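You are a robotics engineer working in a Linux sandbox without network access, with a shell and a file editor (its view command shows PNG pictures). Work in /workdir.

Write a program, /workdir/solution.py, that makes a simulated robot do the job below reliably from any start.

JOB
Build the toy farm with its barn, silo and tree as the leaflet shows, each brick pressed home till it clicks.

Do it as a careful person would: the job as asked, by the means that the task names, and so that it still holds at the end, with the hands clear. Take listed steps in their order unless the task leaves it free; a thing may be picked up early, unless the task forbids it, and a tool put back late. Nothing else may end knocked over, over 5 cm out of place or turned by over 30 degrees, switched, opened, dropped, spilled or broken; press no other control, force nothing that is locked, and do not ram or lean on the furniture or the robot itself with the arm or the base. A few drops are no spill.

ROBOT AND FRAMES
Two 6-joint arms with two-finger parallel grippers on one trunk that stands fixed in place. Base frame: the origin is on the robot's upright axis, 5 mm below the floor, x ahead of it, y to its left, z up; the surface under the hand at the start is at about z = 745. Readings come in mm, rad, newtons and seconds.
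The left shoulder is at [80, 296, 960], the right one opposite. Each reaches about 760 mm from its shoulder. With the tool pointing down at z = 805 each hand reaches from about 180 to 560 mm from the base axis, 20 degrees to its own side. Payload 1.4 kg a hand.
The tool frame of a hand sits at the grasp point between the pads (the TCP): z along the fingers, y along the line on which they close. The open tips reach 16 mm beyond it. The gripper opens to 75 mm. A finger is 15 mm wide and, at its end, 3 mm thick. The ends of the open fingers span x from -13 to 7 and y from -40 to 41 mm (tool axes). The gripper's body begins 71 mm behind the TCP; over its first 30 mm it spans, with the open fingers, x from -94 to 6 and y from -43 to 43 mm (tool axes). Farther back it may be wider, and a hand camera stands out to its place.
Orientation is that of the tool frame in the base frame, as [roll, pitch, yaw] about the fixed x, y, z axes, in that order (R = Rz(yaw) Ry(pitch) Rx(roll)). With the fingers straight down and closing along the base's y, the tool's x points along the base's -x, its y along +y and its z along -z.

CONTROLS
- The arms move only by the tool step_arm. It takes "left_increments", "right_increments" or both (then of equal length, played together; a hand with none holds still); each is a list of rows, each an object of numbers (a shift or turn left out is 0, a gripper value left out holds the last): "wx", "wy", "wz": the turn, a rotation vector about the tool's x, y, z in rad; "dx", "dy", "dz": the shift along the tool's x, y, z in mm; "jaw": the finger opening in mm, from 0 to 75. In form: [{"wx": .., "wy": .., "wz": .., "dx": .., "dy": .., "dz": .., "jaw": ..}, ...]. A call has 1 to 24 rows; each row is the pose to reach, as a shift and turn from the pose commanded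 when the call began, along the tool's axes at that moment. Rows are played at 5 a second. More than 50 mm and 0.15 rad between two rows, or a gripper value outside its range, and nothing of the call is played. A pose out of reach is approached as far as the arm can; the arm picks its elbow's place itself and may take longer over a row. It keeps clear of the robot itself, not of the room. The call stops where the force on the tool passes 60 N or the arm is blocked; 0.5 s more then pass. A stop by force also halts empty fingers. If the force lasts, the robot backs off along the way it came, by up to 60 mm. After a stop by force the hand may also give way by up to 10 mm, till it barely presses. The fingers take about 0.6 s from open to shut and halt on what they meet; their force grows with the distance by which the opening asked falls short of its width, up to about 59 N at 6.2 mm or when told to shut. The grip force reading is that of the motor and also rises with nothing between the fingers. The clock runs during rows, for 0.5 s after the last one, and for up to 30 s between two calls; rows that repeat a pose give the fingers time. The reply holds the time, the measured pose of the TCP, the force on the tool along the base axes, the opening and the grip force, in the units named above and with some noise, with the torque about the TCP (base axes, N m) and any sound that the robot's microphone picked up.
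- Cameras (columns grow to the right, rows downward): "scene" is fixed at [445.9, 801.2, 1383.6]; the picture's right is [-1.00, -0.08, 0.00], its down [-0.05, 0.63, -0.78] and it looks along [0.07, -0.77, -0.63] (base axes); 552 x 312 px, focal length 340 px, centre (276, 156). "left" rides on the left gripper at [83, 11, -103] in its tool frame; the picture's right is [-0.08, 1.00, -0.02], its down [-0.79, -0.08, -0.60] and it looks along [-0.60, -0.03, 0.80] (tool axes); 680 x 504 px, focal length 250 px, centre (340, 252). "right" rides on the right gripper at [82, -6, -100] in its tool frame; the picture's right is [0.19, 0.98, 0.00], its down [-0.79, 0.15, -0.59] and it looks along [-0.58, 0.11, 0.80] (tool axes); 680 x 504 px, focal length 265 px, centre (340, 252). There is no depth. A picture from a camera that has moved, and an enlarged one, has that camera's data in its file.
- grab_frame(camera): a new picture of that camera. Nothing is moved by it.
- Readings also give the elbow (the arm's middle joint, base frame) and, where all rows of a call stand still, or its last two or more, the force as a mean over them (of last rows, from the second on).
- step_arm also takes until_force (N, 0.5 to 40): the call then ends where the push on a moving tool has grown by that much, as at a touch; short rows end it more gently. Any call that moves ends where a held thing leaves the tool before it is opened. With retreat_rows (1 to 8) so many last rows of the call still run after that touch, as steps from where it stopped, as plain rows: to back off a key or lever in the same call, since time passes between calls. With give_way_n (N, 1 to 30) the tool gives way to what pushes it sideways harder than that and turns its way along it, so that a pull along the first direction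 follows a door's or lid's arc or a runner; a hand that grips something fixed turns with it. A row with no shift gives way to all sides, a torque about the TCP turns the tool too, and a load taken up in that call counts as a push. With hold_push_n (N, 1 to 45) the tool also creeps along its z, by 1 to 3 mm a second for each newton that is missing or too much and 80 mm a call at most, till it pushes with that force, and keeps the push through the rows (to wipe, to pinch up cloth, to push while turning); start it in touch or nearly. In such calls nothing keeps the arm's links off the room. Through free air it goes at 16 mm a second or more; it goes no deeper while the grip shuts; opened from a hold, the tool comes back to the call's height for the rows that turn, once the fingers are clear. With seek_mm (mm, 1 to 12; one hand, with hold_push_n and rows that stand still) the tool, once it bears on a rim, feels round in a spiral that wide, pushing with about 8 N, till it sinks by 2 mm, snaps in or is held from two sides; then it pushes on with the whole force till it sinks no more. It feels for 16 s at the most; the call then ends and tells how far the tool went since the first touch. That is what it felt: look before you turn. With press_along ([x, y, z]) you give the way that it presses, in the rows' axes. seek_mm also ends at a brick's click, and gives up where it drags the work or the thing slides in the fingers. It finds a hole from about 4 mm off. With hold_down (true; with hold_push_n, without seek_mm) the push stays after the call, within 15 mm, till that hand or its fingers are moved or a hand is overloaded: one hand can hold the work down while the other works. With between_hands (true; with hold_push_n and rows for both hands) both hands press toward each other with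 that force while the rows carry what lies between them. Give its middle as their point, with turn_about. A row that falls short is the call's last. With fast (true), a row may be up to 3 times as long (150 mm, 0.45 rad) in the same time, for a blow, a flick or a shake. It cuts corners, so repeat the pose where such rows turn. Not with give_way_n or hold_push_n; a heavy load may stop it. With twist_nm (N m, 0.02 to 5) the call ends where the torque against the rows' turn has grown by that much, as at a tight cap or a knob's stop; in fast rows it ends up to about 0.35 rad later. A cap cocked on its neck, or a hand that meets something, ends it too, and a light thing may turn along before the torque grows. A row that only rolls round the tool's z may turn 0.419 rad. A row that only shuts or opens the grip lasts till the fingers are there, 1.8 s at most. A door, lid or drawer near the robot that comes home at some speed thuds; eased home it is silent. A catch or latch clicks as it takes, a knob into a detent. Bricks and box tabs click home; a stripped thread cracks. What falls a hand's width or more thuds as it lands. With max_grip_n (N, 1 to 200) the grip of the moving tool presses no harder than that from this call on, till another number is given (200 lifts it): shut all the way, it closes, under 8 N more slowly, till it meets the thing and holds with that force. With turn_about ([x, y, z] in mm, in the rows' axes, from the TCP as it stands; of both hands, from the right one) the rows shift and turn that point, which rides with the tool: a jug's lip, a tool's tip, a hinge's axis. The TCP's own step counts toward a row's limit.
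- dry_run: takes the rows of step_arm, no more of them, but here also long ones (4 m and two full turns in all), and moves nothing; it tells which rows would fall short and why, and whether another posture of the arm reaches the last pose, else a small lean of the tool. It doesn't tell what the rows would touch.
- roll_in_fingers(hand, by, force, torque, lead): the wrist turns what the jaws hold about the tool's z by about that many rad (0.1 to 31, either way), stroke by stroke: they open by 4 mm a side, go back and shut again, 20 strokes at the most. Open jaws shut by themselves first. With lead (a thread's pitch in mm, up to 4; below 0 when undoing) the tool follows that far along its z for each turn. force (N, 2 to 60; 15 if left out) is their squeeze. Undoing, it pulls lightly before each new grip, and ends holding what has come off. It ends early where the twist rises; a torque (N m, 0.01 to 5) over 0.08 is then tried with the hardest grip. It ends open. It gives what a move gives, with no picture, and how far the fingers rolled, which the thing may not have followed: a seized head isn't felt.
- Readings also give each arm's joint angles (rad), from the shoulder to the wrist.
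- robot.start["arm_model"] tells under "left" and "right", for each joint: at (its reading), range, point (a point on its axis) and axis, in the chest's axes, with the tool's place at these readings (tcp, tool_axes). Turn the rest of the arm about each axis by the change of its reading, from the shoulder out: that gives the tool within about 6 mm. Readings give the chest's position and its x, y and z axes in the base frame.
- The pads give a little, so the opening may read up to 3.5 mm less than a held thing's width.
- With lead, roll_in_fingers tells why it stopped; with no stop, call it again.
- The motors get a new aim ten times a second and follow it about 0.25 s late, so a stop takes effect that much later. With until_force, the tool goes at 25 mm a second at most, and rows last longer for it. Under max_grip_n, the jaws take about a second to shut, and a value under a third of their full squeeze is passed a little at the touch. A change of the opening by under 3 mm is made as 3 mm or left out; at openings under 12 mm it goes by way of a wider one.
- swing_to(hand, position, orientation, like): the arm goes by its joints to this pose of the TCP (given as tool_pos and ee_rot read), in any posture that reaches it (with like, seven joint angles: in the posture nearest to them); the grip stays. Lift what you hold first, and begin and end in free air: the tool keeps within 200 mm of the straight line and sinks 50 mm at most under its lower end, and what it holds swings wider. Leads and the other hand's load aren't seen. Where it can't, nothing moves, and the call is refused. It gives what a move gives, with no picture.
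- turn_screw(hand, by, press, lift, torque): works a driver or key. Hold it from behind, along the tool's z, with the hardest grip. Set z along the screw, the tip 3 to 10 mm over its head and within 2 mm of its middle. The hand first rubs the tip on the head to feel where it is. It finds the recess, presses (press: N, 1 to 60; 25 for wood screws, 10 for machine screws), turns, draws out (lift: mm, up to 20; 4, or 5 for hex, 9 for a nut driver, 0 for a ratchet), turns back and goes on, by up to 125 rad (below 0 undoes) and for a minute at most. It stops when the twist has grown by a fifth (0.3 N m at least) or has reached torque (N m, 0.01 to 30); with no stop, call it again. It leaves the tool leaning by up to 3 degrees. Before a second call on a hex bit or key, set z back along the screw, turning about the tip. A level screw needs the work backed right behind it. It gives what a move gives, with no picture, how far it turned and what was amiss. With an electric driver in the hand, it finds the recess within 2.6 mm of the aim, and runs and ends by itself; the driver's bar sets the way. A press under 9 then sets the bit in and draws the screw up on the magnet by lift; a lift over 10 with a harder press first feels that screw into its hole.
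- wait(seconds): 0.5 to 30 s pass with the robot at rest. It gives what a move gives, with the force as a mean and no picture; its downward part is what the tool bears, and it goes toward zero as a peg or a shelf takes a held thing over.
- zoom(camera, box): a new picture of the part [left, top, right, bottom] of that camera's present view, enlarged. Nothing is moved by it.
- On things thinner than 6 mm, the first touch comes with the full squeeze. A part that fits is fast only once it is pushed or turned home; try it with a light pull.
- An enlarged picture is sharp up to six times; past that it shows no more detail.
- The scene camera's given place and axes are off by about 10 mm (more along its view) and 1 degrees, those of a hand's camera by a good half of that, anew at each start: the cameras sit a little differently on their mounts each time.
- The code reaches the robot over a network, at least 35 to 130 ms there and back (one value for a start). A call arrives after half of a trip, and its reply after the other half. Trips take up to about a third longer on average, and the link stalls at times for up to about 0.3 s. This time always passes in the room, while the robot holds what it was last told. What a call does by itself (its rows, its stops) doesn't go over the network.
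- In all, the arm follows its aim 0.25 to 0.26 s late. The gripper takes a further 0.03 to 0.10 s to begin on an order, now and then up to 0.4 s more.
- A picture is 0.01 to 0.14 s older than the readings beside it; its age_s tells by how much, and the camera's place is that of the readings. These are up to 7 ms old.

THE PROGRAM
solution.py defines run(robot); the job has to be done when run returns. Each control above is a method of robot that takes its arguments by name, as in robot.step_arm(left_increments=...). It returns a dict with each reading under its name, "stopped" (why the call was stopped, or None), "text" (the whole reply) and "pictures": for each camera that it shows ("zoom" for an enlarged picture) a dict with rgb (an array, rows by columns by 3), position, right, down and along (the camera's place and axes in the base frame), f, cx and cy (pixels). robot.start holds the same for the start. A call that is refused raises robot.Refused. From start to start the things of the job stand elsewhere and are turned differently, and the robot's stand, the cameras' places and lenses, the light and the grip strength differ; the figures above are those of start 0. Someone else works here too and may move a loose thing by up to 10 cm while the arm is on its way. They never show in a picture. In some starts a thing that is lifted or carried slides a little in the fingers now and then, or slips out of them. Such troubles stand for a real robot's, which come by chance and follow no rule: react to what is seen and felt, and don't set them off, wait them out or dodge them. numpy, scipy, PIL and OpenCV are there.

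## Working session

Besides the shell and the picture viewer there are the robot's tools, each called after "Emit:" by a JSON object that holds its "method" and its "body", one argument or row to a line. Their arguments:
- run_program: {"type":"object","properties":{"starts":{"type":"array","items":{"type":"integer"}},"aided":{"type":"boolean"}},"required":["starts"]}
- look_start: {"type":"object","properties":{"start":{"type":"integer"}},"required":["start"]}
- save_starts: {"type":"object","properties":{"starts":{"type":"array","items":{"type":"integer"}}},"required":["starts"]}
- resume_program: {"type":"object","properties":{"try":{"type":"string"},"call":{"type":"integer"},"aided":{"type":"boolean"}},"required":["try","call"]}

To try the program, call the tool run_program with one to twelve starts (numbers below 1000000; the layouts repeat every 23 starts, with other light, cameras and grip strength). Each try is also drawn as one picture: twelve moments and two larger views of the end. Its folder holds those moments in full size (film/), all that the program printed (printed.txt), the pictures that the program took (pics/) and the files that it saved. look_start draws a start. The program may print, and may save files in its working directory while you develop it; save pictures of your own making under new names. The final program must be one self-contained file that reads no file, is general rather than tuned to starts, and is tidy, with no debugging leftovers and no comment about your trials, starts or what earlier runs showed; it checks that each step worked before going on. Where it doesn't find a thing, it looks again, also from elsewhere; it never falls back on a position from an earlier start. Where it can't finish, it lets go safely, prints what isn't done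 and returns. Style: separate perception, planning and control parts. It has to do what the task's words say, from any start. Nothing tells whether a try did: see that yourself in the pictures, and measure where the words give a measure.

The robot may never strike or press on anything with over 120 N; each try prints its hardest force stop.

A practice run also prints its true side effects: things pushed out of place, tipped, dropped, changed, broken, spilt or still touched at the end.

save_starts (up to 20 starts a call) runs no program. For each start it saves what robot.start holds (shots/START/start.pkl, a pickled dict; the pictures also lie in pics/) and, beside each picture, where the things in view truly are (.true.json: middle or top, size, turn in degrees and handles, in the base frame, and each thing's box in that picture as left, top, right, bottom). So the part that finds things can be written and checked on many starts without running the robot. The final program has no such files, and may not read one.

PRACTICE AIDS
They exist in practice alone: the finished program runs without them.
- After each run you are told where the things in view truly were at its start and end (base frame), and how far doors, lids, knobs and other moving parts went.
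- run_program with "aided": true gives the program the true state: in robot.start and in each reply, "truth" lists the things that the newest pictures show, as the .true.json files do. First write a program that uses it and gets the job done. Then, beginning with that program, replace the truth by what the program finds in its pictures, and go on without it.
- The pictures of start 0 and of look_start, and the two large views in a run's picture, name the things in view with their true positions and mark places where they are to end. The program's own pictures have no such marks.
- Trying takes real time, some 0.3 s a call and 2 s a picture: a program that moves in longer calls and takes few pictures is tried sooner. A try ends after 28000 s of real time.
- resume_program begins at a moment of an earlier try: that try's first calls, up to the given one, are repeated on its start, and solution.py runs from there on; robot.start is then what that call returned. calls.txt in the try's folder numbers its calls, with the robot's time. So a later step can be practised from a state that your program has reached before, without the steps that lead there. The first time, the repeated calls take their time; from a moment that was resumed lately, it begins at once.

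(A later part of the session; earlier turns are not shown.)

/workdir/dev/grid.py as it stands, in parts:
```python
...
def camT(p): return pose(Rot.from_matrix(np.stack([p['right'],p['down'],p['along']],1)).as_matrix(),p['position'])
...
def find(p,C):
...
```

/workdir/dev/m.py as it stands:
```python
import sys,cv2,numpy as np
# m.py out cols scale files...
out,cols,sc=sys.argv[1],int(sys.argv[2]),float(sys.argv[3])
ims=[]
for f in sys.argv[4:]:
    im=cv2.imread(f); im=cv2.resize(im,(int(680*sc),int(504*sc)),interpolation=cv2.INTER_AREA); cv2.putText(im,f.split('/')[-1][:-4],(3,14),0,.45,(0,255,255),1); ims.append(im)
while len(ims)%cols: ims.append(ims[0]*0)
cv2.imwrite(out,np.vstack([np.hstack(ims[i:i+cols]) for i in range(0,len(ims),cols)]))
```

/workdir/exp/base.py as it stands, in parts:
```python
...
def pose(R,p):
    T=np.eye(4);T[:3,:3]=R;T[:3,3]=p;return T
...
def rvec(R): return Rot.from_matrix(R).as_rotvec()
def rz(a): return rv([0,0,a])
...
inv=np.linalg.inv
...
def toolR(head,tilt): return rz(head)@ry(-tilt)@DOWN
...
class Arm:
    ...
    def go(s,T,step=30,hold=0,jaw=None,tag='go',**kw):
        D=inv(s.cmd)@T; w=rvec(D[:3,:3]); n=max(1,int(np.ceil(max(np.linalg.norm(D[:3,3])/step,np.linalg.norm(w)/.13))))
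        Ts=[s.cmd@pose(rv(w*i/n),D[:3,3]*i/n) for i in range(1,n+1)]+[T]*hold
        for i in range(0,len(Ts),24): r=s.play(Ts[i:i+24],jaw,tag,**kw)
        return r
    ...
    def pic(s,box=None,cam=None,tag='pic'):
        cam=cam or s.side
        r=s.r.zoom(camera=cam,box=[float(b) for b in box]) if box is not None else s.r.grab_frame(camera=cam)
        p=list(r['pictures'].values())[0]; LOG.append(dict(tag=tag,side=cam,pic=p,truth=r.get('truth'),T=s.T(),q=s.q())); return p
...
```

Emit:
{"method": "run_program", "body": {
  "starts": [18],
  "aided": true
}}

```text
start 18: the program ran to its end; ended at 49 s after 37 calls; force stops 0; side effects: none; picture: runs/006_start18/film.png
truly, at the start (base frame, mm): beige base plate middle [412.0, 127.0, 738.0], turned 17.0 degrees; red two-by-three brick middle [242.0, 414.0, 744.0], turned -64.0 degrees; red two-by-three brick middle [506.0, -79.0, 744.0], turned 108.0 degrees; yellow two-by-two brick middle [565.0, -35.0, 744.0], turned 11.0 degrees; red two-by-three brick middle [452.0, -210.0, 744.0], turned -90.0 degrees; red two-by-three brick middle [327.0, 508.0, 744.0], turned 89.0 degrees; white three-by-six building plate middle [329.0, 326.0, 738.0], turned 24.0 degrees; red two-by-three brick middle [603.0, 171.0, 744.0], turned -136.0 degrees; grey two-by-three sloped brick middle [462.0, -139.0, 744.0], turned 106.0 degrees; grey two-by-three sloped brick middle [351.0, -84.0, 744.0], turned 37.0 degrees; grey two-by-three sloped brick middle [375.0, -166.0, 744.0], turned 158.0 degrees; grey two-by-three sloped brick middle [412.0, 548.0, 744.0], turned 17.0 degrees; white two-by-three building tile middle [447.0, 275.0, 736.0], turned -90.0 degrees; blue round brick middle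 [640.0, -7.0, 744.0], turned 23.0 degrees; white round brick middle [389.0, 267.0, 744.0], turned 170.0 degrees; blue round brick middle [479.0, 475.0, 744.0], turned 74.0 degrees
truly, at the end (base frame, mm): beige base plate middle [448.0, 68.0, 738.0], turned -9.0 degrees; red two-by-three brick middle [242.0, 414.0, 744.0], turned -64.0 degrees; red two-by-three brick middle [506.0, -79.0, 744.0], turned 108.0 degrees; yellow two-by-two brick middle [565.0, -35.0, 744.0], turned 11.0 degrees; red two-by-three brick middle [452.0, -210.0, 744.0], turned -90.0 degrees; red two-by-three brick middle [390.0, 109.0, 755.0], turned 82.0 degrees; white three-by-six building plate middle [329.0, 326.0, 738.0], turned 24.0 degrees; red two-by-three brick middle [603.0, 171.0, 744.0], turned -136.0 degrees; grey two-by-three sloped brick middle [462.0, -139.0, 744.0], turned 106.0 degrees; grey two-by-three sloped brick middle [351.0, -84.0, 744.0], turned 37.0 degrees; grey two-by-three sloped brick middle [375.0, -166.0, 744.0], turned 158.0 degrees; grey two-by-three sloped brick middle [412.0, 548.0, 744.0], turned 17.0 degrees; white two-by-three building tile middle [447.0, 275.0, 736.0], turned -90.0 degrees; blue round brick middle [640.0, -7.0, 744.0], turned 23.0 degrees; white round brick middle [389.0, 267.0, 744.0], turned 170.0 degrees; blue round brick middle [479.0, 475.0, 744.0], turned 74.0 degrees
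.0] jaw 47.3 59.1  
fix l 14.2 pos [342.1 129.9 769.3] err [ 2.2 -1.2  4. ] [-0.7 -0.2 -0.3] F [0.4, 0.4, 0.8] jaw 47.3 58.7  
fix l 14.9 pos [341.6 129.6 769.4] err [ 1.  -0.9  2.5] [-0.7 -0.  -0.2] F [-1.7, 0.6, 0.3] jaw 47.3 58.8  
play l 32.8 pos [343.4 132.6 763.3] err [ 2.8  2.1 -3.6] [-3.8 -0.   0.8] F [-1.9, 0.3, 8.8] jaw 46.9 58.5  ['the left tool went since the first touch: [0.0, 0.3, -1.3]']
clock: 32.8
left_tool_pos: [343.4, 132.6, 763.3]
left_ee_rot: [-3.078, 0.008, -2.763]
left_ft_force: [-1.9, 0.3, 8.8]
left_mean force: [-0.55, 1.02, 9.59]
left_ft_torque: [0.01, 0.18, 0.03]
left_opening: 46.9
left_gripper_force: 58.5
left_joint angles: [0.419, 0.583, 0.0, 2.005, 0.501, 1.532, 0.798]
left_elbow: [211.1, 233.0, 1180.1]
right_tool_pos: [269.4, -51.8, 997.6]
right_ee_rot: [3.135, 0.011, -3.141]
right_ft_force: [0.9, 0.3, 0.5]
right_mean force: [0.05, 0.06, 0.0]
right_ft_torque: [0.0, -0.01, 0.01]
right_opening: 75.1
right_gripper_force: 0.1
right_joint angles: [0.775, 0.311, 0.0, 1.393, 1.426, 1.573, 0.775]
right_elbow: [132.1, -229.0, 1211.0]
left joints allow a turn about the tool's z of: [2.967, -1.222]
the left tool went since the first touch: [0.0, 0.3, -1.3]
chest position: [-0.0, -0.1, 960.0]
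chest axes: [[1.0, 0.0, 0.0001], [0.0, 1.0, 0.0001], [-0.0001, -0.0001, 1.0]]
still l 33.9 pos [343.4 132.6 763.2] err [ 0.   0.  -0.1] [0. 0. 0.] F [-1.0, -0.9, 10.1] jaw 46.9 58.9  
go l 34.9 pos [344.  140.  755.1] err [ 0.6  7.4 -8.2] [ 2.2 -0.7  0.2] F [-0.5, -1.2, 2.5] jaw 59.8 0.0  
go l 36.2 pos [336.9 144.7 799.2] err [ -6.5  12.1 -24.1] [ 3.5  0.9 -0.6] F [-2.1, 0.1, -0.9] jaw 59.8 0.0  
go l 37.6 pos [438.9 142.  797.4] err [ -2.7   7.6 -14.1] [ 3.3 -0.7 -0.5] F [-5.0, 2.8, 0.3] jaw 59.8 0.0  
go l 38.8 pos [444.2 142.8 760.7] err [ 2.6  8.4 -5.8] [ 3.1 -1.1 -0.4] F [0.3, -0.1, 3.7] jaw 59.8 0.0  
fix l 39.6 pos [441.2 137.3 761.9] err [  2.   11.1 -10.9] [ 3.9 -1.1 -0.7] F [0.0, 0.5, 0.7] jaw 59.8 0.0  
fix l 40.3 pos [439.9 134.7 762.8] err [  0.3  11.3 -14.8] [ 3.7 -0.7 -0.9] F [-0.1, -0.9, -0.1] jaw 59.8 0.0  
play l 42.2 pos [441.  134.6 758.2] err [  1.4  11.2 -19.4] [ 3.7 -0.9 -0.9] F [-0.4, -0.2, 4.0] jaw 60.2 0.2  
go l 45.3 pos [475.3  63.9 757.9] err [-5.7  9.3 -0.3] [ 0.9  1.6 -0. ] F [-6.3, 4.1, 2.8] jaw 59.8 0.0  
go l 47.1 pos [485.3  54.1 755.8] err [10.  -9.8 -2.1] [-1.8 -2.3  1.3] F [-0.5, 0.2, 3.5] jaw 60.2 0.0  
go l 48.6 pos [487.6  51.9 838.6] err [  2.3  -2.2 -17.2] [-0.4 -0.5 -0.4] F [-1.5, 1.4, 1.3] jaw 59.8 0.0
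```

```bash
cd /workdir && python3 dev/m.py view/a.png 4 0.65 runs/006_start18/pics/*zoom.png; head -9 runs/006_start18/printed.txt
```

```text
go l 2.8 pos [325.9 504.6 804.4] err [-0.1 -1.4  2.9] [0.2 0.5 0.3] F [-3.9, -3.1, 0.6] jaw 70.0 0.1  
go l 4.3 pos [330.3 508.3 759.3] err [4.3 2.3 4.8] [ 0.6 -0.2  0.3] F [-0.8, -0.3, 1.6] jaw 70.0 0.1  
fix l 5.1 pos [325.3 505.1 753.3] err [3.6 1.4 3.6] [ 0.8 -0.4  0.2] F [0.6, 0.2, 0.9] jaw 70.0 0.0  
fix l 5.9 pos [322.6 503.3 752.8] err [ 0.2 -1.3  1.8] [ 0.5 -0.1  0.2] F [-1.8, -1.4, 0.3] jaw 70.0 0.0  
go l 7.5 pos [322.4 503.7 752.9] err [ 0.  -0.9  1.9] [ 0.2 -0.   0.3] F [-1.9, -1.5, 1.3] jaw 47.3 59.1  
go l 8.7 pos [318.7 502.9 814.3] err [-3.7 -1.7 -6.7] [-0.4  0.9  0.2] F [-0.8, -0.7, -1.9] jaw 47.3 59.0  
go l 12.0 pos [343.2 130.2 822.8] err [0.4 1.  1.3] [-0.4 -0.3 -0.1] F [-2.9, 2.9, 0.4] jaw 47.3 58.8  
go l 13.4 pos [345.6 127.4 776.5] err [ 2.8 -1.8  5.6] [-0.6 -0.5 -0.3] F [0.9, -0.2, 1.0] jaw 47.3 59.1  
fix l 14.2 pos [342.1 129.9 769.3] err [ 2.2 -1.2  4. ] [-0.7 -0.2 -0.3] F [0.4, 0.4, 0.8] jaw 47.3 58.7  
```

View /workdir/view/a.png

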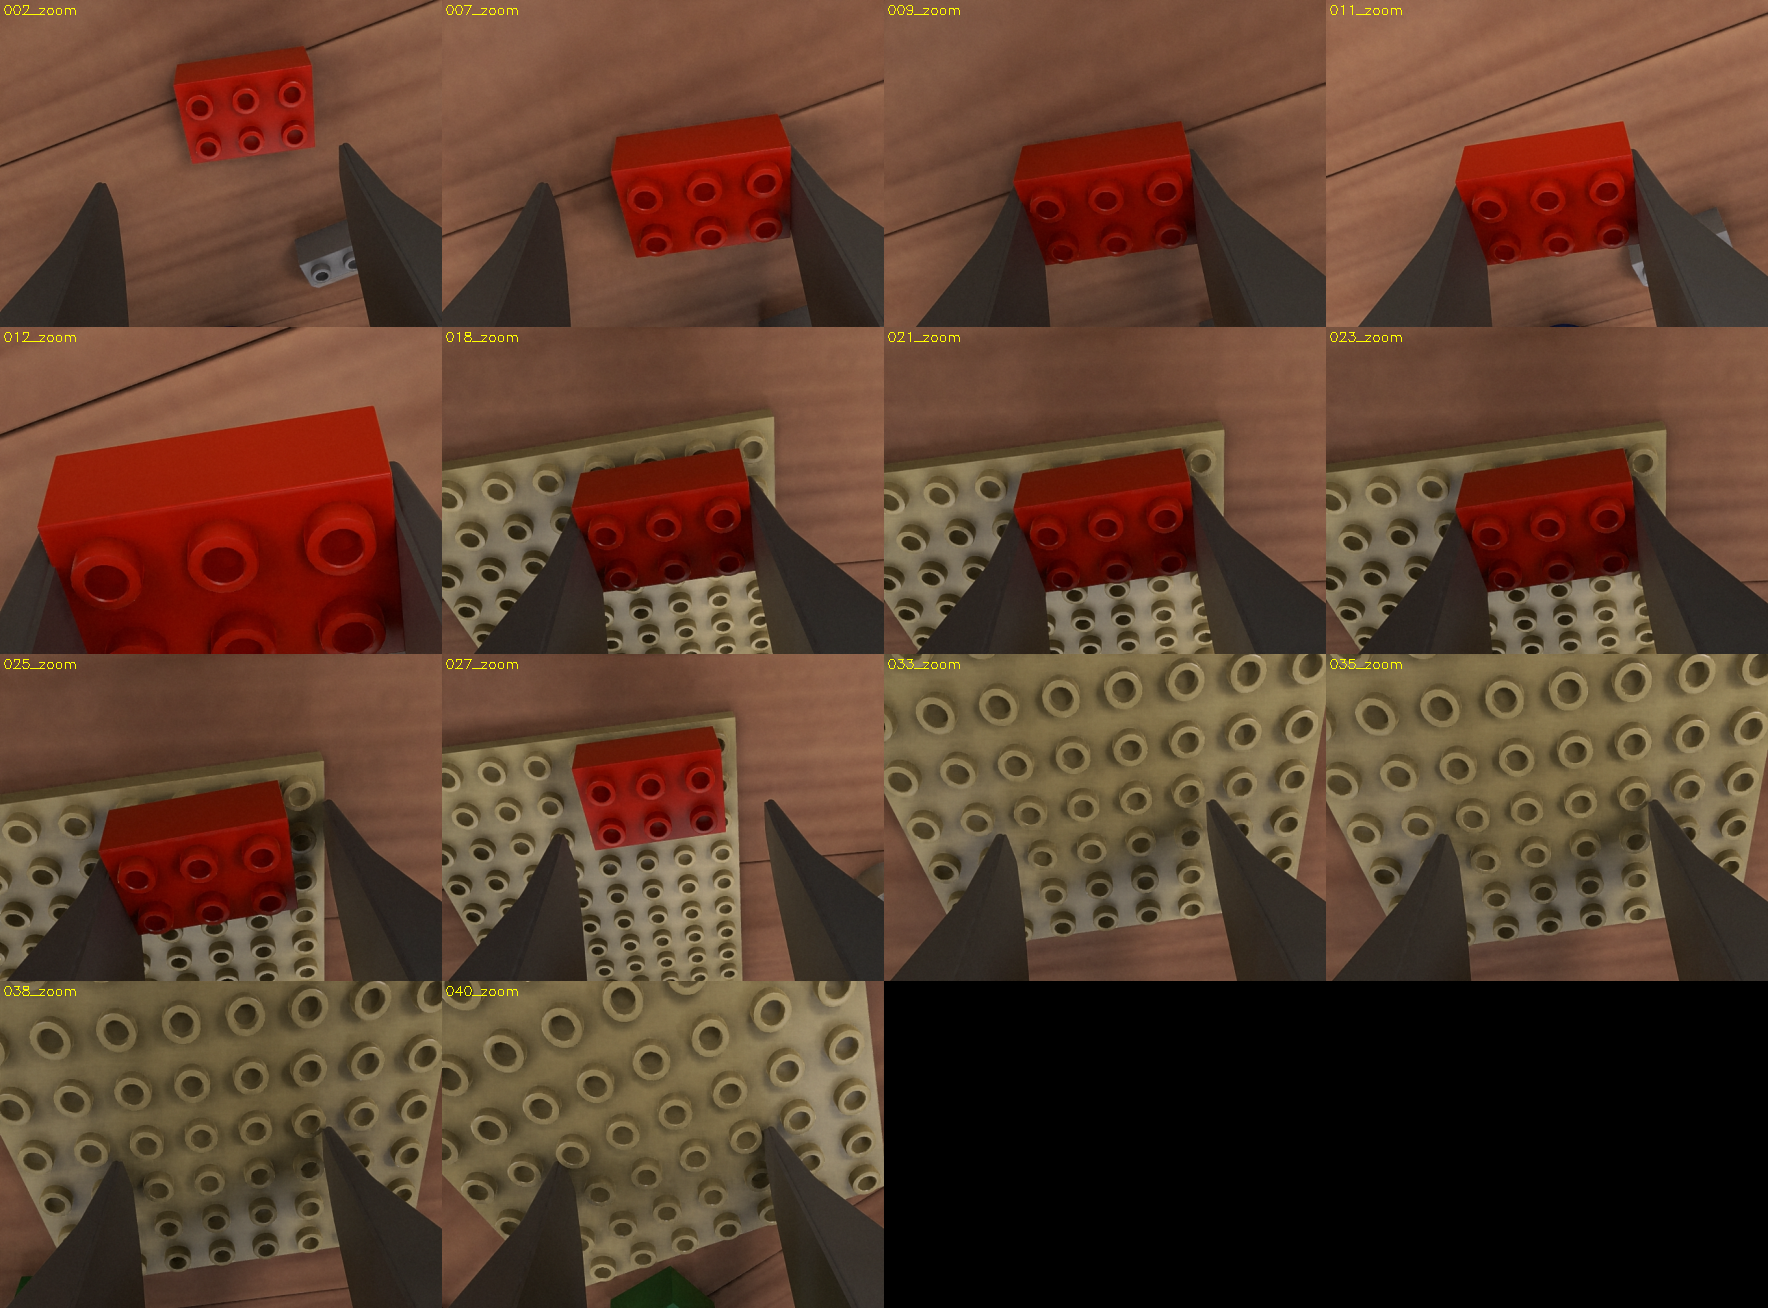

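```bash
cd /workdir && cat > exp/e3.py <<'E'
def main(robot):
    import builtins
    t0=time.time()
    L=Arm(robot,'left');R=Arm(robot,'right')
    global print
    print=lambda *a,**k:None
    zt=742
    b=[t for t in robot.start['truth'] if 'base' in t['name']][0]; P=np.array(b['centre'])
    for A,s in((L,1),(R,-1)):
        for x,t,z in((280,3,200),(420,5,200),(530,27,240)):
            A.go(pose(toolR(0,np.radians(t)),[x,s*280,zt+z]),step=45,hold=1)
            A.pic([0,0,370,274],tag='survey');A.pic([310,0,680,274],tag='survey')
        if s*P[1]>0:
            h=np.arctan2(P[1]-s*300,P[0]-60);d=np.hypot(P[1]-s*300,P[0]-60)
            for dh,t,z,back in((0,15,110,0),(-.8,5,100,20),(.8,5,100,20),(0,30,170,60)):
                p=P+[0,0,z]-rz(h)@[back+max(0,d-480),0,0]+rz(h+dh)@[20,0,0]
                A.go(pose(toolR(h+dh,np.radians(t)),p),step=45,hold=1); A.pic(tag='plate')
            A.go(pose(toolR(-s*.3,np.radians(55)),[560,s*120,zt+230]),step=45,hold=1)
            A.pic([110,0,570,341],tag='leaflet')
        A.go(pose(toolR(0,0),[300,s*330,zt+200]),step=45)
    builtins.print(t0,time.time()-t0)
E
cat exp/base.py exp/e3.py > solution.py
```

```text
(no output)
```

Emit:
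{"method": "run_program", "body": {
  "starts": [0,1,3,17,20,22,25,35],
  "aided": true
}}

```text
start 0: the program ran to its end; ended at 27 s after 30 calls; force stops 0; side effects: none; picture: runs/007_start0/film.png
truly, at the start (base frame, mm): beige base plate middle [435.0, -43.0, 750.0], turned -92.0 degrees; red two-by-three brick middle [489.0, -287.0, 757.0], turned -50.0 degrees; red two-by-three brick middle [353.0, -398.0, 757.0], turned -148.0 degrees; yellow two-by-two brick middle [393.0, -178.0, 757.0], turned 121.0 degrees; red two-by-three brick middle [484.0, -177.0, 757.0], turned 43.0 degrees; red two-by-three brick middle [614.0, -202.0, 757.0], turned 136.0 degrees; white three-by-six building plate middle [528.0, 210.0, 750.0], turned 0.0 degrees; red two-by-three brick middle [621.0, -114.0, 757.0], turned -136.0 degrees; grey two-by-three sloped brick middle [501.0, 304.0, 757.0], turned 111.0 degrees; grey two-by-three sloped brick middle [326.0, -87.0, 757.0], turned 111.0 degrees; grey two-by-three sloped brick middle [402.0, -236.0, 757.0], turned 100.0 degrees; grey two-by-three sloped brick middle [454.0, 408.0, 757.0], turned 43.0 degrees; white two-by-three building tile middle [699.0, 388.0, 748.0], turned 171.0 degrees; blue round brick middle [470.0, 139.0, 757.0], turned 130.0 degrees; white round brick middle [625.0, -352.0, 757.0], turned -2.0 degrees; blue round brick middle [532.0, -470.0, 757.0], turned -38.0 degrees
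truly, at the end (base frame, mm): beige base plate middle [435.0, -43.0, 750.0], turned -92.0 degrees; red two-by-three brick middle [489.0, -287.0, 757.0], turned -50.0 degrees; red two-by-three brick middle [353.0, -398.0, 757.0], turned -148.0 degrees; yellow two-by-two brick middle [393.0, -178.0, 757.0], turned 121.0 degrees; red two-by-three brick middle [484.0, -177.0, 757.0], turned 43.0 degrees; red two-by-three brick middle [614.0, -202.0, 757.0], turned 136.0 degrees; white three-by-six building plate middle [528.0, 210.0, 750.0], turned 0.0 degrees; red two-by-three brick middle [621.0, -114.0, 757.0], turned -136.0 degrees; grey two-by-three sloped brick middle [501.0, 304.0, 757.0], turned 111.0 degrees; grey two-by-three sloped brick middle [326.0, -87.0, 757.0], turned 111.0 degrees; grey two-by-three sloped brick middle [402.0, -236.0, 757.0], turned 100.0 degrees; grey two-by-three sloped brick middle [454.0, 408.0, 757.0], turned 43.0 degrees; white two-by-three building tile middle [699.0, 388.0, 748.0], turned 171.0 degrees; blue round brick middle [470.0, 139.0, 757.0], turned 130.0 degrees; white round brick middle [625.0, -352.0, 757.0], turned -2.0 degrees; blue round brick middle [532.0, -470.0, 757.0], turned -38.0 degrees
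1799050338.1898928 36.80601930618286

start 1: the program ran to its end; ended at 26 s after 30 calls; force stops 0; side effects: none; picture: runs/007_start1/film.png
truly, at the start (base frame, mm): beige base plate middle [494.0, -114.0, 749.0], turned -65.0 degrees; red two-by-three brick middle [466.0, -401.0, 755.0], turned -61.0 degrees; red two-by-three brick middle [498.0, 335.0, 755.0], turned -112.0 degrees; yellow two-by-two brick middle [320.0, -175.0, 755.0], turned -127.0 degrees; red two-by-three brick middle [671.0, 124.0, 755.0], turned -145.0 degrees; red two-by-three brick middle [606.0, 86.0, 755.0], turned -138.0 degrees; white three-by-six building plate middle [677.0, 347.0, 749.0], turned 138.0 degrees; red two-by-three brick middle [371.0, -398.0, 755.0], turned 178.0 degrees; grey two-by-three sloped brick middle [526.0, -487.0, 755.0], turned -117.0 degrees; grey two-by-three sloped brick middle [535.0, 136.0, 755.0], turned -8.0 degrees; grey two-by-three sloped brick middle [500.0, -250.0, 755.0], turned 3.0 degrees; grey two-by-three sloped brick middle [768.0, 222.0, 755.0], turned 34.0 degrees; white two-by-three building tile middle [392.0, 66.0, 747.0], turned -35.0 degrees; blue round brick middle [284.0, -529.0, 755.0], turned -139.0 degrees; white round brick middle [333.0, -244.0, 755.0], turned 143.0 degrees; blue round brick middle [551.0, -300.0, 755.0], turned -171.0 degrees
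truly, at the end (base frame, mm): beige base plate middle [494.0, -114.0, 749.0], turned -65.0 degrees; red two-by-three brick middle [466.0, -401.0, 755.0], turned -61.0 degrees; red two-by-three brick middle [498.0, 335.0, 755.0], turned -112.0 degrees; yellow two-by-two brick middle [320.0, -175.0, 755.0], turned -127.0 degrees; red two-by-three brick middle [671.0, 124.0, 755.0], turned -145.0 degrees; red two-by-three brick middle [606.0, 86.0, 755.0], turned -138.0 degrees; white three-by-six building plate middle [677.0, 347.0, 749.0], turned 138.0 degrees; red two-by-three brick middle [371.0, -398.0, 755.0], turned 178.0 degrees; grey two-by-three sloped brick middle [526.0, -487.0, 755.0], turned -117.0 degrees; grey two-by-three sloped brick middle [535.0, 136.0, 755.0], turned -8.0 degrees; grey two-by-three sloped brick middle [500.0, -250.0, 755.0], turned 3.0 degrees; grey two-by-three sloped brick middle [768.0, 222.0, 755.0], turned 34.0 degrees; white two-by-three building tile middle [392.0, 66.0, 747.0], turned -35.0 degrees; blue round brick middle [284.0, -529.0, 755.0], turned -139.0 degrees; white round brick middle [333.0, -244.0, 755.0], turned 143.0 degrees; blue round brick middle [551.0, -300.0, 755.0], turned -171.0 degrees
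1799050282.1929045 41.984729528427124

start 3: the program ran to its end; ended at 26 s after 30 calls; force stops 0; side effects: none; picture: runs/007_start3/film.png
truly, at the start (base frame, mm): beige base plate middle [585.0, -13.0, 747.0], turned -3.0 degrees; red two-by-three brick middle [355.0, -239.0, 753.0], turned -96.0 degrees; red two-by-three brick middle [545.0, -305.0, 753.0], turned -59.0 degrees; yellow two-by-two brick middle [531.0, 123.0, 753.0], turned -137.0 degrees; red two-by-three brick middle [588.0, -193.0, 753.0], turned -45.0 degrees; red two-by-three brick middle [555.0, 470.0, 753.0], turned 172.0 degrees; white three-by-six building plate middle [304.0, 420.0, 747.0], turned 97.0 degrees; red two-by-three brick middle [342.0, 193.0, 753.0], turned -27.0 degrees; grey two-by-three sloped brick middle [426.0, 168.0, 753.0], turned -44.0 degrees; grey two-by-three sloped brick middle [426.0, -120.0, 753.0], turned -5.0 degrees; grey two-by-three sloped brick middle [350.0, 114.0, 753.0], turned 11.0 degrees; grey two-by-three sloped brick middle [391.0, 420.0, 753.0], turned -97.0 degrees; white two-by-three building tile middle [411.0, 281.0, 745.0], turned -3.0 degrees; blue round brick middle [359.0, 40.0, 753.0], turned -86.0 degrees; white round brick middle [686.0, 311.0, 753.0], turned -135.0 degrees; blue round brick middle [435.0, 107.0, 753.0], turned -69.0 degrees
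truly, at the end (base frame, mm): beige base plate middle [585.0, -13.0, 747.0], turned -3.0 degrees; red two-by-three brick middle [355.0, -239.0, 753.0], turned -96.0 degrees; red two-by-three brick middle [545.0, -305.0, 753.0], turned -59.0 degrees; yellow two-by-two brick middle [531.0, 123.0, 753.0], turned -137.0 degrees; red two-by-three brick middle [588.0, -193.0, 753.0], turned -45.0 degrees; red two-by-three brick middle [555.0, 470.0, 753.0], turned 172.0 degrees; white three-by-six building plate middle [304.0, 420.0, 747.0], turned 97.0 degrees; red two-by-three brick middle [342.0, 193.0, 753.0], turned -27.0 degrees; grey two-by-three sloped brick middle [426.0, 168.0, 753.0], turned -44.0 degrees; grey two-by-three sloped brick middle [426.0, -120.0, 753.0], turned -5.0 degrees; grey two-by-three sloped brick middle [350.0, 114.0, 753.0], turned 11.0 degrees; grey two-by-three sloped brick middle [391.0, 420.0, 753.0], turned -97.0 degrees; white two-by-three building tile middle [411.0, 281.0, 745.0], turned -3.0 degrees; blue round brick middle [359.0, 40.0, 753.0], turned -86.0 degrees; white round brick middle [686.0, 311.0, 753.0], turned -135.0 degrees; blue round brick middle [435.0, 107.0, 753.0], turned -69.0 degrees
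1799050337.871942 37.243953227996826

start 17: the program ran to its end; ended at 25 s after 30 calls; force stops 0; side effects: none; picture: runs/007_start17/film.png
truly, at the start (base frame, mm): beige base plate middle [542.0, 104.0, 748.0], turned -72.0 degrees; red two-by-three brick middle [443.0, -148.0, 754.0], turned -29.0 degrees; red two-by-three brick middle [457.0, -351.0, 754.0], turned -128.0 degrees; yellow two-by-two brick middle [615.0, 234.0, 754.0], turned 151.0 degrees; red two-by-three brick middle [402.0, -253.0, 754.0], turned 93.0 degrees; red two-by-three brick middle [630.0, -52.0, 754.0], turned -20.0 degrees; white three-by-six building plate middle [405.0, 318.0, 748.0], turned -17.0 degrees; red two-by-three brick middle [649.0, -278.0, 754.0], turned -149.0 degrees; grey two-by-three sloped brick middle [430.0, -4.0, 754.0], turned 51.0 degrees; grey two-by-three sloped brick middle [659.0, 10.0, 754.0], turned -16.0 degrees; grey two-by-three sloped brick middle [478.0, -241.0, 754.0], turned -11.0 degrees; grey two-by-three sloped brick middle [700.0, 454.0, 754.0], turned -8.0 degrees; white two-by-three building tile middle [378.0, 488.0, 746.0], turned -129.0 degrees; blue round brick middle [407.0, 385.0, 754.0], turned -4.0 degrees; white round brick middle [497.0, 375.0, 754.0], turned 40.0 degrees; blue round brick middle [605.0, 527.0, 754.0], turned 68.0 degrees
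truly, at the end (base frame, mm): beige base plate middle [542.0, 104.0, 748.0], turned -72.0 degrees; red two-by-three brick middle [443.0, -148.0, 754.0], turned -29.0 degrees; red two-by-three brick middle [457.0, -351.0, 754.0], turned -128.0 degrees; yellow two-by-two brick middle [615.0, 234.0, 754.0], turned 151.0 degrees; red two-by-three brick middle [402.0, -253.0, 754.0], turned 93.0 degrees; red two-by-three brick middle [630.0, -52.0, 754.0], turned -20.0 degrees; white three-by-six building plate middle [405.0, 318.0, 748.0], turned -17.0 degrees; red two-by-three brick middle [649.0, -278.0, 754.0], turned -149.0 degrees; grey two-by-three sloped brick middle [430.0, -4.0, 754.0], turned 51.0 degrees; grey two-by-three sloped brick middle [659.0, 10.0, 754.0], turned -16.0 degrees; grey two-by-three sloped brick middle [478.0, -241.0, 754.0], turned -11.0 degrees; grey two-by-three sloped brick middle [700.0, 454.0, 754.0], turned -8.0 degrees; blue round brick middle [407.0, 385.0, 754.0], turned -4.0 degrees; white round brick middle [497.0, 375.0, 754.0], turned 40.0 degrees; blue round brick middle [605.0, 527.0, 754.0], turned 68.0 degrees; white round brick middle [460.0, -72.0, 754.0], turned -2.0 degrees
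1799050338.01448 37.95832300186157

start 20: the program ran to its end; ended at 26 s after 30 calls; force stops 0; side effects: none; picture: runs/007_start20/film.png
truly, at the start (base frame, mm): beige base plate middle [454.0, 151.0, 749.0], turned 9.0 degrees; red two-by-three brick middle [405.0, 602.0, 755.0], turned -136.0 degrees; red two-by-three brick middle [627.0, 172.0, 755.0], turned -27.0 degrees; yellow two-by-two brick middle [446.0, -338.0, 755.0], turned -76.0 degrees; red two-by-three brick middle [605.0, 347.0, 755.0], turned -177.0 degrees; red two-by-three brick middle [429.0, 457.0, 755.0], turned 2.0 degrees; white three-by-six building plate middle [760.0, 457.0, 749.0], turned -39.0 degrees; red two-by-three brick middle [378.0, -96.0, 755.0], turned -34.0 degrees; grey two-by-three sloped brick middle [455.0, 32.0, 755.0], turned -55.0 degrees; grey two-by-three sloped brick middle [571.0, 498.0, 755.0], turned 67.0 degrees; grey two-by-three sloped brick middle [373.0, -164.0, 755.0], turned 9.0 degrees; grey two-by-three sloped brick middle [557.0, -178.0, 755.0], turned -18.0 degrees; white two-by-three building tile middle [712.0, 278.0, 747.0], turned 6.0 degrees; blue round brick middle [451.0, -32.0, 755.0], turned 159.0 degrees; white round brick middle [743.0, 367.0, 755.0], turned 41.0 degrees; blue round brick middle [630.0, -45.0, 755.0], turned -78.0 degrees
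truly, at the end (base frame, mm): beige base plate middle [454.0, 151.0, 749.0], turned 9.0 degrees; red two-by-three brick middle [627.0, 172.0, 755.0], turned -27.0 degrees; yellow two-by-two brick middle [446.0, -338.0, 755.0], turned -76.0 degrees; red two-by-three brick middle [605.0, 347.0, 755.0], turned -177.0 degrees; red two-by-three brick middle [429.0, 457.0, 755.0], turned 2.0 degrees; white three-by-six building plate middle [760.0, 457.0, 749.0], turned -39.0 degrees; red two-by-three brick middle [378.0, -96.0, 755.0], turned -34.0 degrees; grey two-by-three sloped brick middle [455.0, 32.0, 755.0], turned -55.0 degrees; grey two-by-three sloped brick middle [571.0, 498.0, 755.0], turned 67.0 degrees; grey two-by-three sloped brick middle [373.0, -164.0, 755.0], turned 9.0 degrees; grey two-by-three sloped brick middle [557.0, -178.0, 755.0], turned -18.0 degrees; white two-by-three building tile middle [712.0, 278.0, 747.0], turned 6.0 degrees; blue round brick middle [451.0, -32.0, 755.0], turned 159.0 degrees; white round brick middle [743.0, 367.0, 755.0], turned 41.0 degrees; blue round brick middle [630.0, -45.0, 755.0], turned -78.0 degrees; white round brick middle [389.0, 20.0, 755.0], turned 102.0 degrees
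1799050329.6489143 39.07717943191528

start 22: the program ran to its end; ended at 28 s after 30 calls; force stops 0; side effects: none; picture: runs/007_start22/film.png
truly, at the start (base frame, mm): beige base plate middle [545.0, 112.0, 752.0], turned -11.0 degrees; red two-by-three brick middle [477.0, 551.0, 758.0], turned -76.0 degrees; red two-by-three brick middle [373.0, 351.0, 758.0], turned 20.0 degrees; yellow two-by-two brick middle [336.0, -257.0, 758.0], turned -7.0 degrees; red two-by-three brick middle [587.0, -230.0, 758.0], turned 27.0 degrees; red two-by-three brick middle [352.0, 186.0, 758.0], turned 132.0 degrees; white three-by-six building plate middle [476.0, 251.0, 752.0], turned 165.0 degrees; red two-by-three brick middle [574.0, 228.0, 758.0], turned 154.0 degrees; grey two-by-three sloped brick middle [489.0, -328.0, 758.0], turned 153.0 degrees; grey two-by-three sloped brick middle [541.0, 481.0, 758.0], turned 72.0 degrees; grey two-by-three sloped brick middle [563.0, -131.0, 758.0], turned 103.0 degrees; grey two-by-three sloped brick middle [477.0, -147.0, 758.0], turned -12.0 degrees; white two-by-three building tile middle [429.0, 440.0, 750.0], turned -119.0 degrees; blue round brick middle [334.0, 132.0, 758.0], turned 47.0 degrees; white round brick middle [660.0, 407.0, 758.0], turned -95.0 degrees; blue round brick middle [537.0, 362.0, 758.0], turned 61.0 degrees
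truly, at the end (base frame, mm): beige base plate middle [545.0, 112.0, 752.0], turned -11.0 degrees; red two-by-three brick middle [477.0, 551.0, 758.0], turned -76.0 degrees; red two-by-three brick middle [373.0, 351.0, 758.0], turned 20.0 degrees; yellow two-by-two brick middle [336.0, -257.0, 758.0], turned -7.0 degrees; red two-by-three brick middle [587.0, -230.0, 758.0], turned 27.0 degrees; red two-by-three brick middle [352.0, 186.0, 758.0], turned 132.0 degrees; white three-by-six building plate middle [476.0, 251.0, 752.0], turned 165.0 degrees; red two-by-three brick middle [574.0, 228.0, 758.0], turned 154.0 degrees; grey two-by-three sloped brick middle [489.0, -328.0, 758.0], turned 153.0 degrees; grey two-by-three sloped brick middle [541.0, 481.0, 758.0], turned 72.0 degrees; grey two-by-three sloped brick middle [563.0, -131.0, 758.0], turned 103.0 degrees; grey two-by-three sloped brick middle [477.0, -147.0, 758.0], turned -12.0 degrees; white two-by-three building tile middle [429.0, 440.0, 750.0], turned -119.0 degrees; blue round brick middle [334.0, 132.0, 758.0], turned 47.0 degrees; white round brick middle [660.0, 407.0, 758.0], turned -95.0 degrees; blue round brick middle [537.0, 362.0, 758.0], turned 61.0 degrees
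1799050290.082573 46.52339053153992

start 25: the program ran to its end; ended at 25 s after 30 calls; force stops 0; side effects: none; picture: runs/007_start25/film.png
truly, at the start (base frame, mm): beige base plate middle [400.0, -65.0, 736.0], turned -93.0 degrees; red two-by-three brick middle [366.0, 349.0, 742.0], turned -18.0 degrees; red two-by-three brick middle [532.0, -119.0, 742.0], turned 120.0 degrees; yellow two-by-two brick middle [304.0, -387.0, 742.0], turned 93.0 degrees; red two-by-three brick middle [464.0, 166.0, 742.0], turned -11.0 degrees; red two-by-three brick middle [306.0, -312.0, 742.0], turned -19.0 degrees; white three-by-six building plate middle [280.0, -79.0, 736.0], turned -97.0 degrees; red two-by-three brick middle [500.0, -320.0, 742.0], turned -66.0 degrees; grey two-by-three sloped brick middle [451.0, 62.0, 742.0], turned -126.0 degrees; grey two-by-three sloped brick middle [402.0, -201.0, 742.0], turned -109.0 degrees; grey two-by-three sloped brick middle [708.0, 336.0, 742.0], turned 45.0 degrees; grey two-by-three sloped brick middle [506.0, 333.0, 742.0], turned 57.0 degrees; white two-by-three building tile middle [677.0, 399.0, 733.0], turned 119.0 degrees; blue round brick middle [575.0, 14.0, 742.0], turned 26.0 degrees; white round brick middle [387.0, 147.0, 742.0], turned -12.0 degrees; blue round brick middle [305.0, -181.0, 742.0], turned -33.0 degrees
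truly, at the end (base frame, mm): beige base plate middle [400.0, -65.0, 736.0], turned -93.0 degrees; red two-by-three brick middle [366.0, 349.0, 742.0], turned -18.0 degrees; red two-by-three brick middle [532.0, -119.0, 742.0], turned 120.0 degrees; yellow two-by-two brick middle [304.0, -387.0, 742.0], turned 93.0 degrees; red two-by-three brick middle [464.0, 166.0, 742.0], turned -11.0 degrees; red two-by-three brick middle [306.0, -312.0, 742.0], turned -19.0 degrees; white three-by-six building plate middle [280.0, -79.0, 736.0], turned -97.0 degrees; red two-by-three brick middle [500.0, -320.0, 742.0], turned -66.0 degrees; grey two-by-three sloped brick middle [451.0, 62.0, 742.0], turned -126.0 degrees; grey two-by-three sloped brick middle [402.0, -201.0, 742.0], turned -109.0 degrees; grey two-by-three sloped brick middle [708.0, 336.0, 742.0], turned 45.0 degrees; grey two-by-three sloped brick middle [506.0, 333.0, 742.0], turned 57.0 degrees; white two-by-three building tile middle [677.0, 399.0, 733.0], turned 119.0 degrees; blue round brick middle [575.0, 14.0, 742.0], turned 26.0 degrees; white round brick middle [387.0, 147.0, 742.0], turned -12.0 degrees; blue round brick middle [305.0, -181.0, 742.0], turned -33.0 degrees
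1799050290.0663555 41.52601075172424

start 35: the program ran to its end; ended at 26 s after 30 calls; force stops 0; side effects: none; picture: runs/007_start35/film.png
truly, at the start (base frame, mm): beige base plate middle [391.0, -2.0, 741.0], turned 18.0 degrees; red two-by-three brick middle [531.0, -186.0, 747.0], turned 60.0 degrees; red two-by-three brick middle [559.0, 120.0, 747.0], turned -118.0 degrees; yellow two-by-two brick middle [581.0, -13.0, 747.0], turned -26.0 degrees; red two-by-three brick middle [364.0, 143.0, 747.0], turned -77.0 degrees; red two-by-three brick middle [256.0, 425.0, 747.0], turned -63.0 degrees; white three-by-six building plate middle [413.0, 374.0, 741.0], turned -86.0 degrees; red two-by-three brick middle [604.0, 476.0, 747.0], turned -25.0 degrees; grey two-by-three sloped brick middle [437.0, -332.0, 747.0], turned 96.0 degrees; grey two-by-three sloped brick middle [303.0, 528.0, 747.0], turned 107.0 degrees; grey two-by-three sloped brick middle [581.0, -133.0, 747.0], turned 61.0 degrees; grey two-by-three sloped brick middle [430.0, -241.0, 747.0], turned 45.0 degrees; white two-by-three building tile middle [557.0, 279.0, 739.0], turned 35.0 degrees; blue round brick middle [419.0, 497.0, 747.0], turned 176.0 degrees; white round brick middle [575.0, 180.0, 747.0], turned -38.0 degrees; blue round brick middle [505.0, 31.0, 747.0], turned 23.0 degrees
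truly, at the end (base frame, mm): beige base plate middle [391.0, -2.0, 741.0], turned 18.0 degrees; red two-by-three brick middle [531.0, -186.0, 747.0], turned 60.0 degrees; red two-by-three brick middle [559.0, 120.0, 747.0], turned -118.0 degrees; yellow two-by-two brick middle [581.0, -13.0, 747.0], turned -26.0 degrees; red two-by-three brick middle [364.0, 143.0, 747.0], turned -77.0 degrees; red two-by-three brick middle [256.0, 425.0, 747.0], turned -63.0 degrees; white three-by-six building plate middle [413.0, 374.0, 741.0], turned -86.0 degrees; red two-by-three brick middle [604.0, 476.0, 747.0], turned -25.0 degrees; grey two-by-three sloped brick middle [437.0, -332.0, 747.0], turned 96.0 degrees; grey two-by-three sloped brick middle [303.0, 528.0, 747.0], turned 107.0 degrees; grey two-by-three sloped brick middle [581.0, -133.0, 747.0], turned 61.0 degrees; grey two-by-three sloped brick middle [430.0, -241.0, 747.0], turned 45.0 degrees; white two-by-three building tile middle [557.0, 279.0, 739.0], turned 35.0 degrees; blue round brick middle [419.0, 497.0, 747.0], turned 176.0 degrees; white round brick middle [575.0, 180.0, 747.0], turned -38.0 degrees; blue round brick middle [505.0, 31.0, 747.0], turned 23.0 degrees
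1799050290.4583473 43.6339967250824
```

```bash
cd /workdir; ls runs; df -h . | tail -1
```

```text
002_start1
004_start5
005_start18
006_start18
007_start0
007_start1
007_start17
007_start20
007_start22
007_start25
007_start3
007_start35
/dev/vda        252G  1.9G   80G   3% /
```

```bash
cd /workdir
python3 - <<'E'
import pickle,cv2,numpy as np
ims=[]
for s in (0,1,3,17,20,22,25,35):
    L=pickle.load(open(f'/workdir/runs/007_start{s}/log.pkl','rb'))
    p=[e for e in L if e['tag']=='leaflet'][0]['pic']
    ims.append(cv2.resize(p['rgb'][::-1,::-1,::-1],None,fx=.7,fy=.7,interpolation=cv2.INTER_AREA))
cv2.imwrite('/workdir/view/a.png',np.vstack([np.hstack(ims[:4]),np.hstack(ims[4:])]))
E
```

```text
(no output)
```

View /workdir/view/a.png

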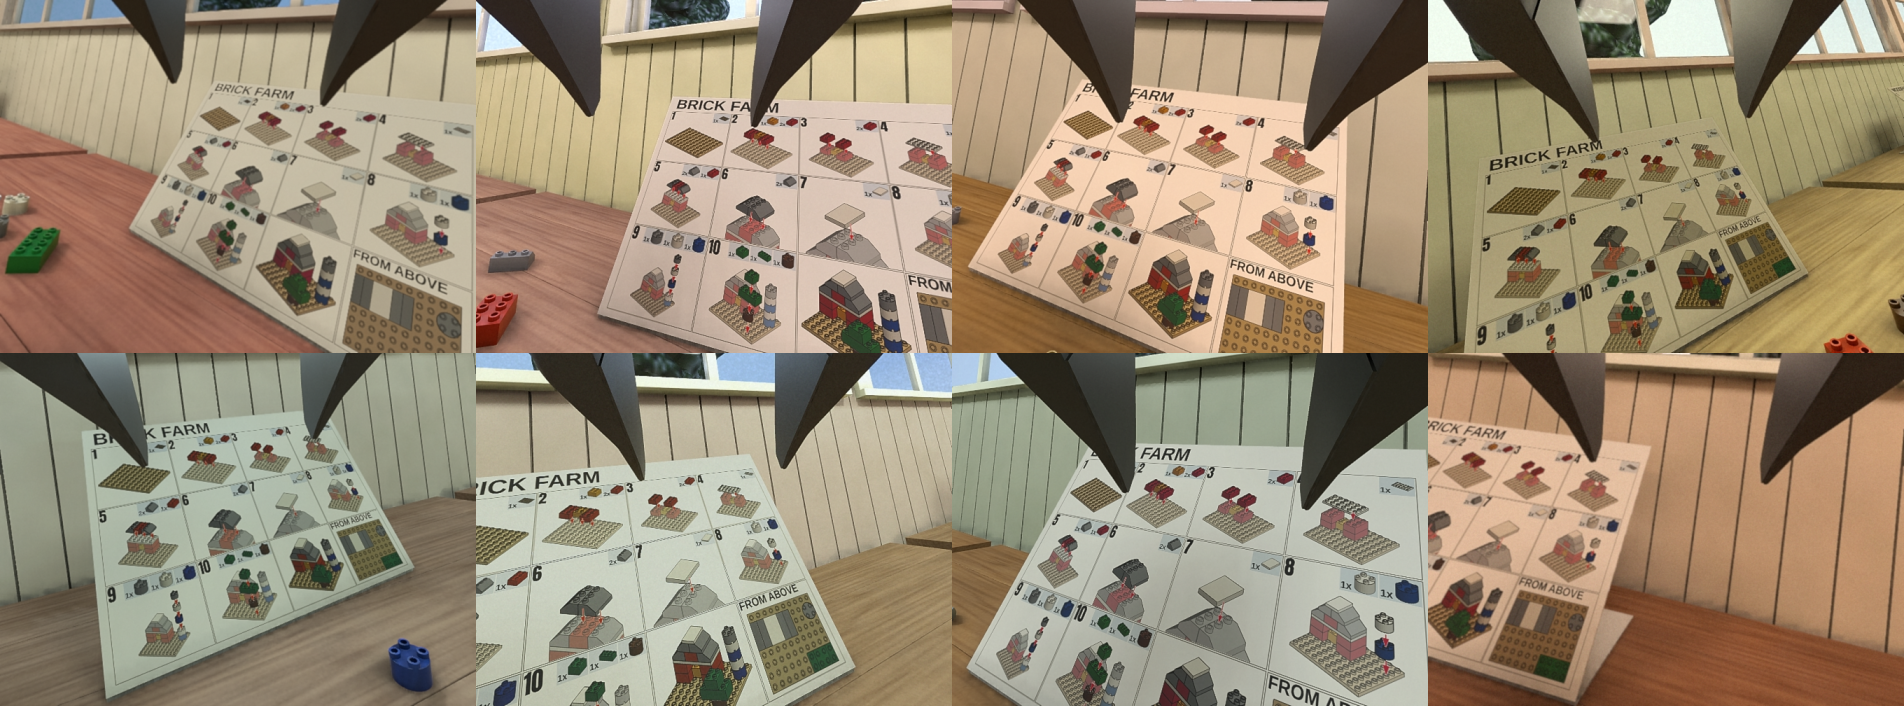

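```bash
cd /workdir && cat > dev/a2.py <<'E'
import sys; sys.path.insert(0,'dev')
from grid import *
from scipy.optimize import least_squares
ims=[]
for s in (0,1,3,17,20,22,25,35):
    L=pickle.load(open(f'/workdir/runs/007_start{s}/log.pkl','rb'))
    S=[e for e in L if e['tag']=='survey']
    if s in(3,35): ims+=[cv2.resize(e['pic']['rgb'][...,::-1],None,fx=.46,fy=.46,interpolation=cv2.INTER_AREA) for e in S]
    import json
    b=json.load(open(f'shots/{s}/pics/000_scene.true.json'))['things'][0]
    W=pose(rz(np.radians(b['yaw'])),b['centre'][:2]+[b['foot_top_z'][1]])
    for e in L:
        if e['tag']!='plate':continue
        p=e['pic'];r=find(p,inv(camT(p))@W)
        if r is None: print(s,None);continue
        Ct=W@inv(r[0]); D=inv(e['T'])@Ct@inv(camT(p))@e['T']
        print(s,e['side'][0],len(r[1]),'%.2f'%r[1].std(),'tool-frame err',D[:3,3],np.degrees(rvec(D[:3,:3])),e['q'])
cv2.imwrite('/workdir/view/a.png',np.vstack([np.hstack(ims[i:i+6]) for i in range(0,24,6)]))
E
python3 dev/a2.py
```

```text
0 r 70 0.08 tool-frame err [3.   0.78 0.54] [ 1.03 -2.69  1.13] [0.6  0.78 1.19 0.9  1.58 0.01]
0 r 80 0.08 tool-frame err [8.38 1.69 1.69] [-1.29 -2.77  1.14] [0.53 0.83 1.14 1.09 1.62 0.71]
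0 r 79 0.09 tool-frame err [-0.2  -3.09  2.13] [ 2.69 -1.1   1.26] [ 0.67  0.85  1.14  1.09  1.52 -0.71]
0 r 69 0.08 tool-frame err [ 1.91  3.5  -2.17] [ 0.81 -2.57  0.66] [ 0.6   0.28  1.8   0.55  1.56 -0.01]
1 None
1 r 77 0.07 tool-frame err [ 2.6  -5.05  5.63] [-0.4  -0.19 -0.37] [0.34 0.92 0.98 1.16 1.62 0.72]
1 r 77 0.08 tool-frame err [ 4.71 -6.32  7.43] [-0.09 -0.26  0.01] [ 0.47  0.95  0.97  1.17  1.52 -0.71]
1 None
3 r 78 0.08 tool-frame err [-4.73 -1.4   4.93] [-0.25 -0.81  0.55] [0.5  0.9  0.99 0.98 1.58 0.01]
3 r 64 0.08 tool-frame err [-4.46  1.34  4.72] [-0.77 -0.48  0.34] [0.43 0.97 0.9  1.2  1.62 0.72]
3 r 61 0.07 tool-frame err [-4.24 -1.17  6.07] [ 0.18 -1.01  0.67] [ 0.56  0.99  0.9   1.2   1.52 -0.72]
3 r 79 0.09 tool-frame err [-4.4   2.41  3.91] [-0.5  -0.85  0.04] [ 0.5   0.38  1.68  0.57  1.56 -0.01]
17 l 74 0.06 tool-frame err [-4.47 -4.46  6.57] [-0.29 -4.6   2.97] [0.38 0.89 1.   0.98 1.57 0.01]
17 l 77 0.06 tool-frame err [-8.34  1.81  9.8 ] [-3.52 -3.48  3.1 ] [ 0.45  0.97  0.89  1.2   1.52 -0.72]
17 l 79 0.09 tool-frame err [ 0.19 -8.97 10.18] [ 3.   -3.2   2.99] [0.32 1.01 0.88 1.21 1.62 0.72]
17 l 73 0.07 tool-frame err [-4.59 -7.48 -1.9 ] [-0.41 -4.79  3.05] [0.39 0.38 1.67 0.58 1.58 0.01]
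20 l 67 0.06 tool-frame err [-2.41 -3.94  2.33] [-0.29 -1.06 -2.59] [0.36 0.63 1.44 0.79 1.58 0.01]
20 l 79 0.06 tool-frame err [-1.84 -4.3   3.21] [-1.13 -0.88 -2.62] [ 0.44  0.69  1.41  0.97  1.52 -0.71]
20 l 80 0.07 tool-frame err [-1.58 -5.53  3.46] [ 0.78 -0.7  -2.32] [0.28 0.71 1.39 0.98 1.62 0.71]
20 l 72 0.07 tool-frame err [-3.21 -4.4   1.09] [-0.46 -0.94 -2.54] [0.35 0.15 1.96 0.52 1.58 0.  ]
22 l 79 0.06 tool-frame err [ 6.12  0.15 -2.61] [-0.93 -2.41  2.69] [0.37 0.9  0.96 1.   1.57 0.01]
22 l 78 0.07 tool-frame err [ 3.94  1.32 -1.21] [-2.35 -0.93  2.72] [ 0.44  0.97  0.88  1.22  1.51 -0.72]
22 l 78 0.07 tool-frame err [10.08 -0.93 -0.64] [ 0.94 -2.57  2.85] [0.3  0.99 0.88 1.21 1.63 0.72]
22 l 79 0.07 tool-frame err [ 5.06 -0.14 -4.56] [-0.91 -2.29  2.78] [0.36 0.37 1.67 0.59 1.58 0.01]
25 r 59 0.09 tool-frame err [-3.43 -3.38 -0.29] [1.25 1.09 1.79] [0.6  0.62 1.52 0.74 1.57 0.01]
25 None
25 None
25 r 59 0.08 tool-frame err [-2.67 -1.68  0.54] [0.91 1.21 1.54] [ 0.61  0.15  2.01  0.47  1.56 -0.01]
35 None
35 r 75 0.07 tool-frame err [ 2.35  4.42 -6.93] [-1.32 -3.47 -0.65] [0.66 0.8  1.24 1.03 1.62 0.71]
35 r 77 0.07 tool-frame err [-8.95  0.41 -5.8 ] [ 3.46 -1.78 -0.7 ] [ 0.81  0.82  1.23  1.03  1.52 -0.72]
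35 r 60 0.07 tool-frame err [ -5.15   6.83 -10.63] [ 1.14 -3.49 -1.16] [ 0.74  0.26  1.86  0.51  1.56 -0.01]
```

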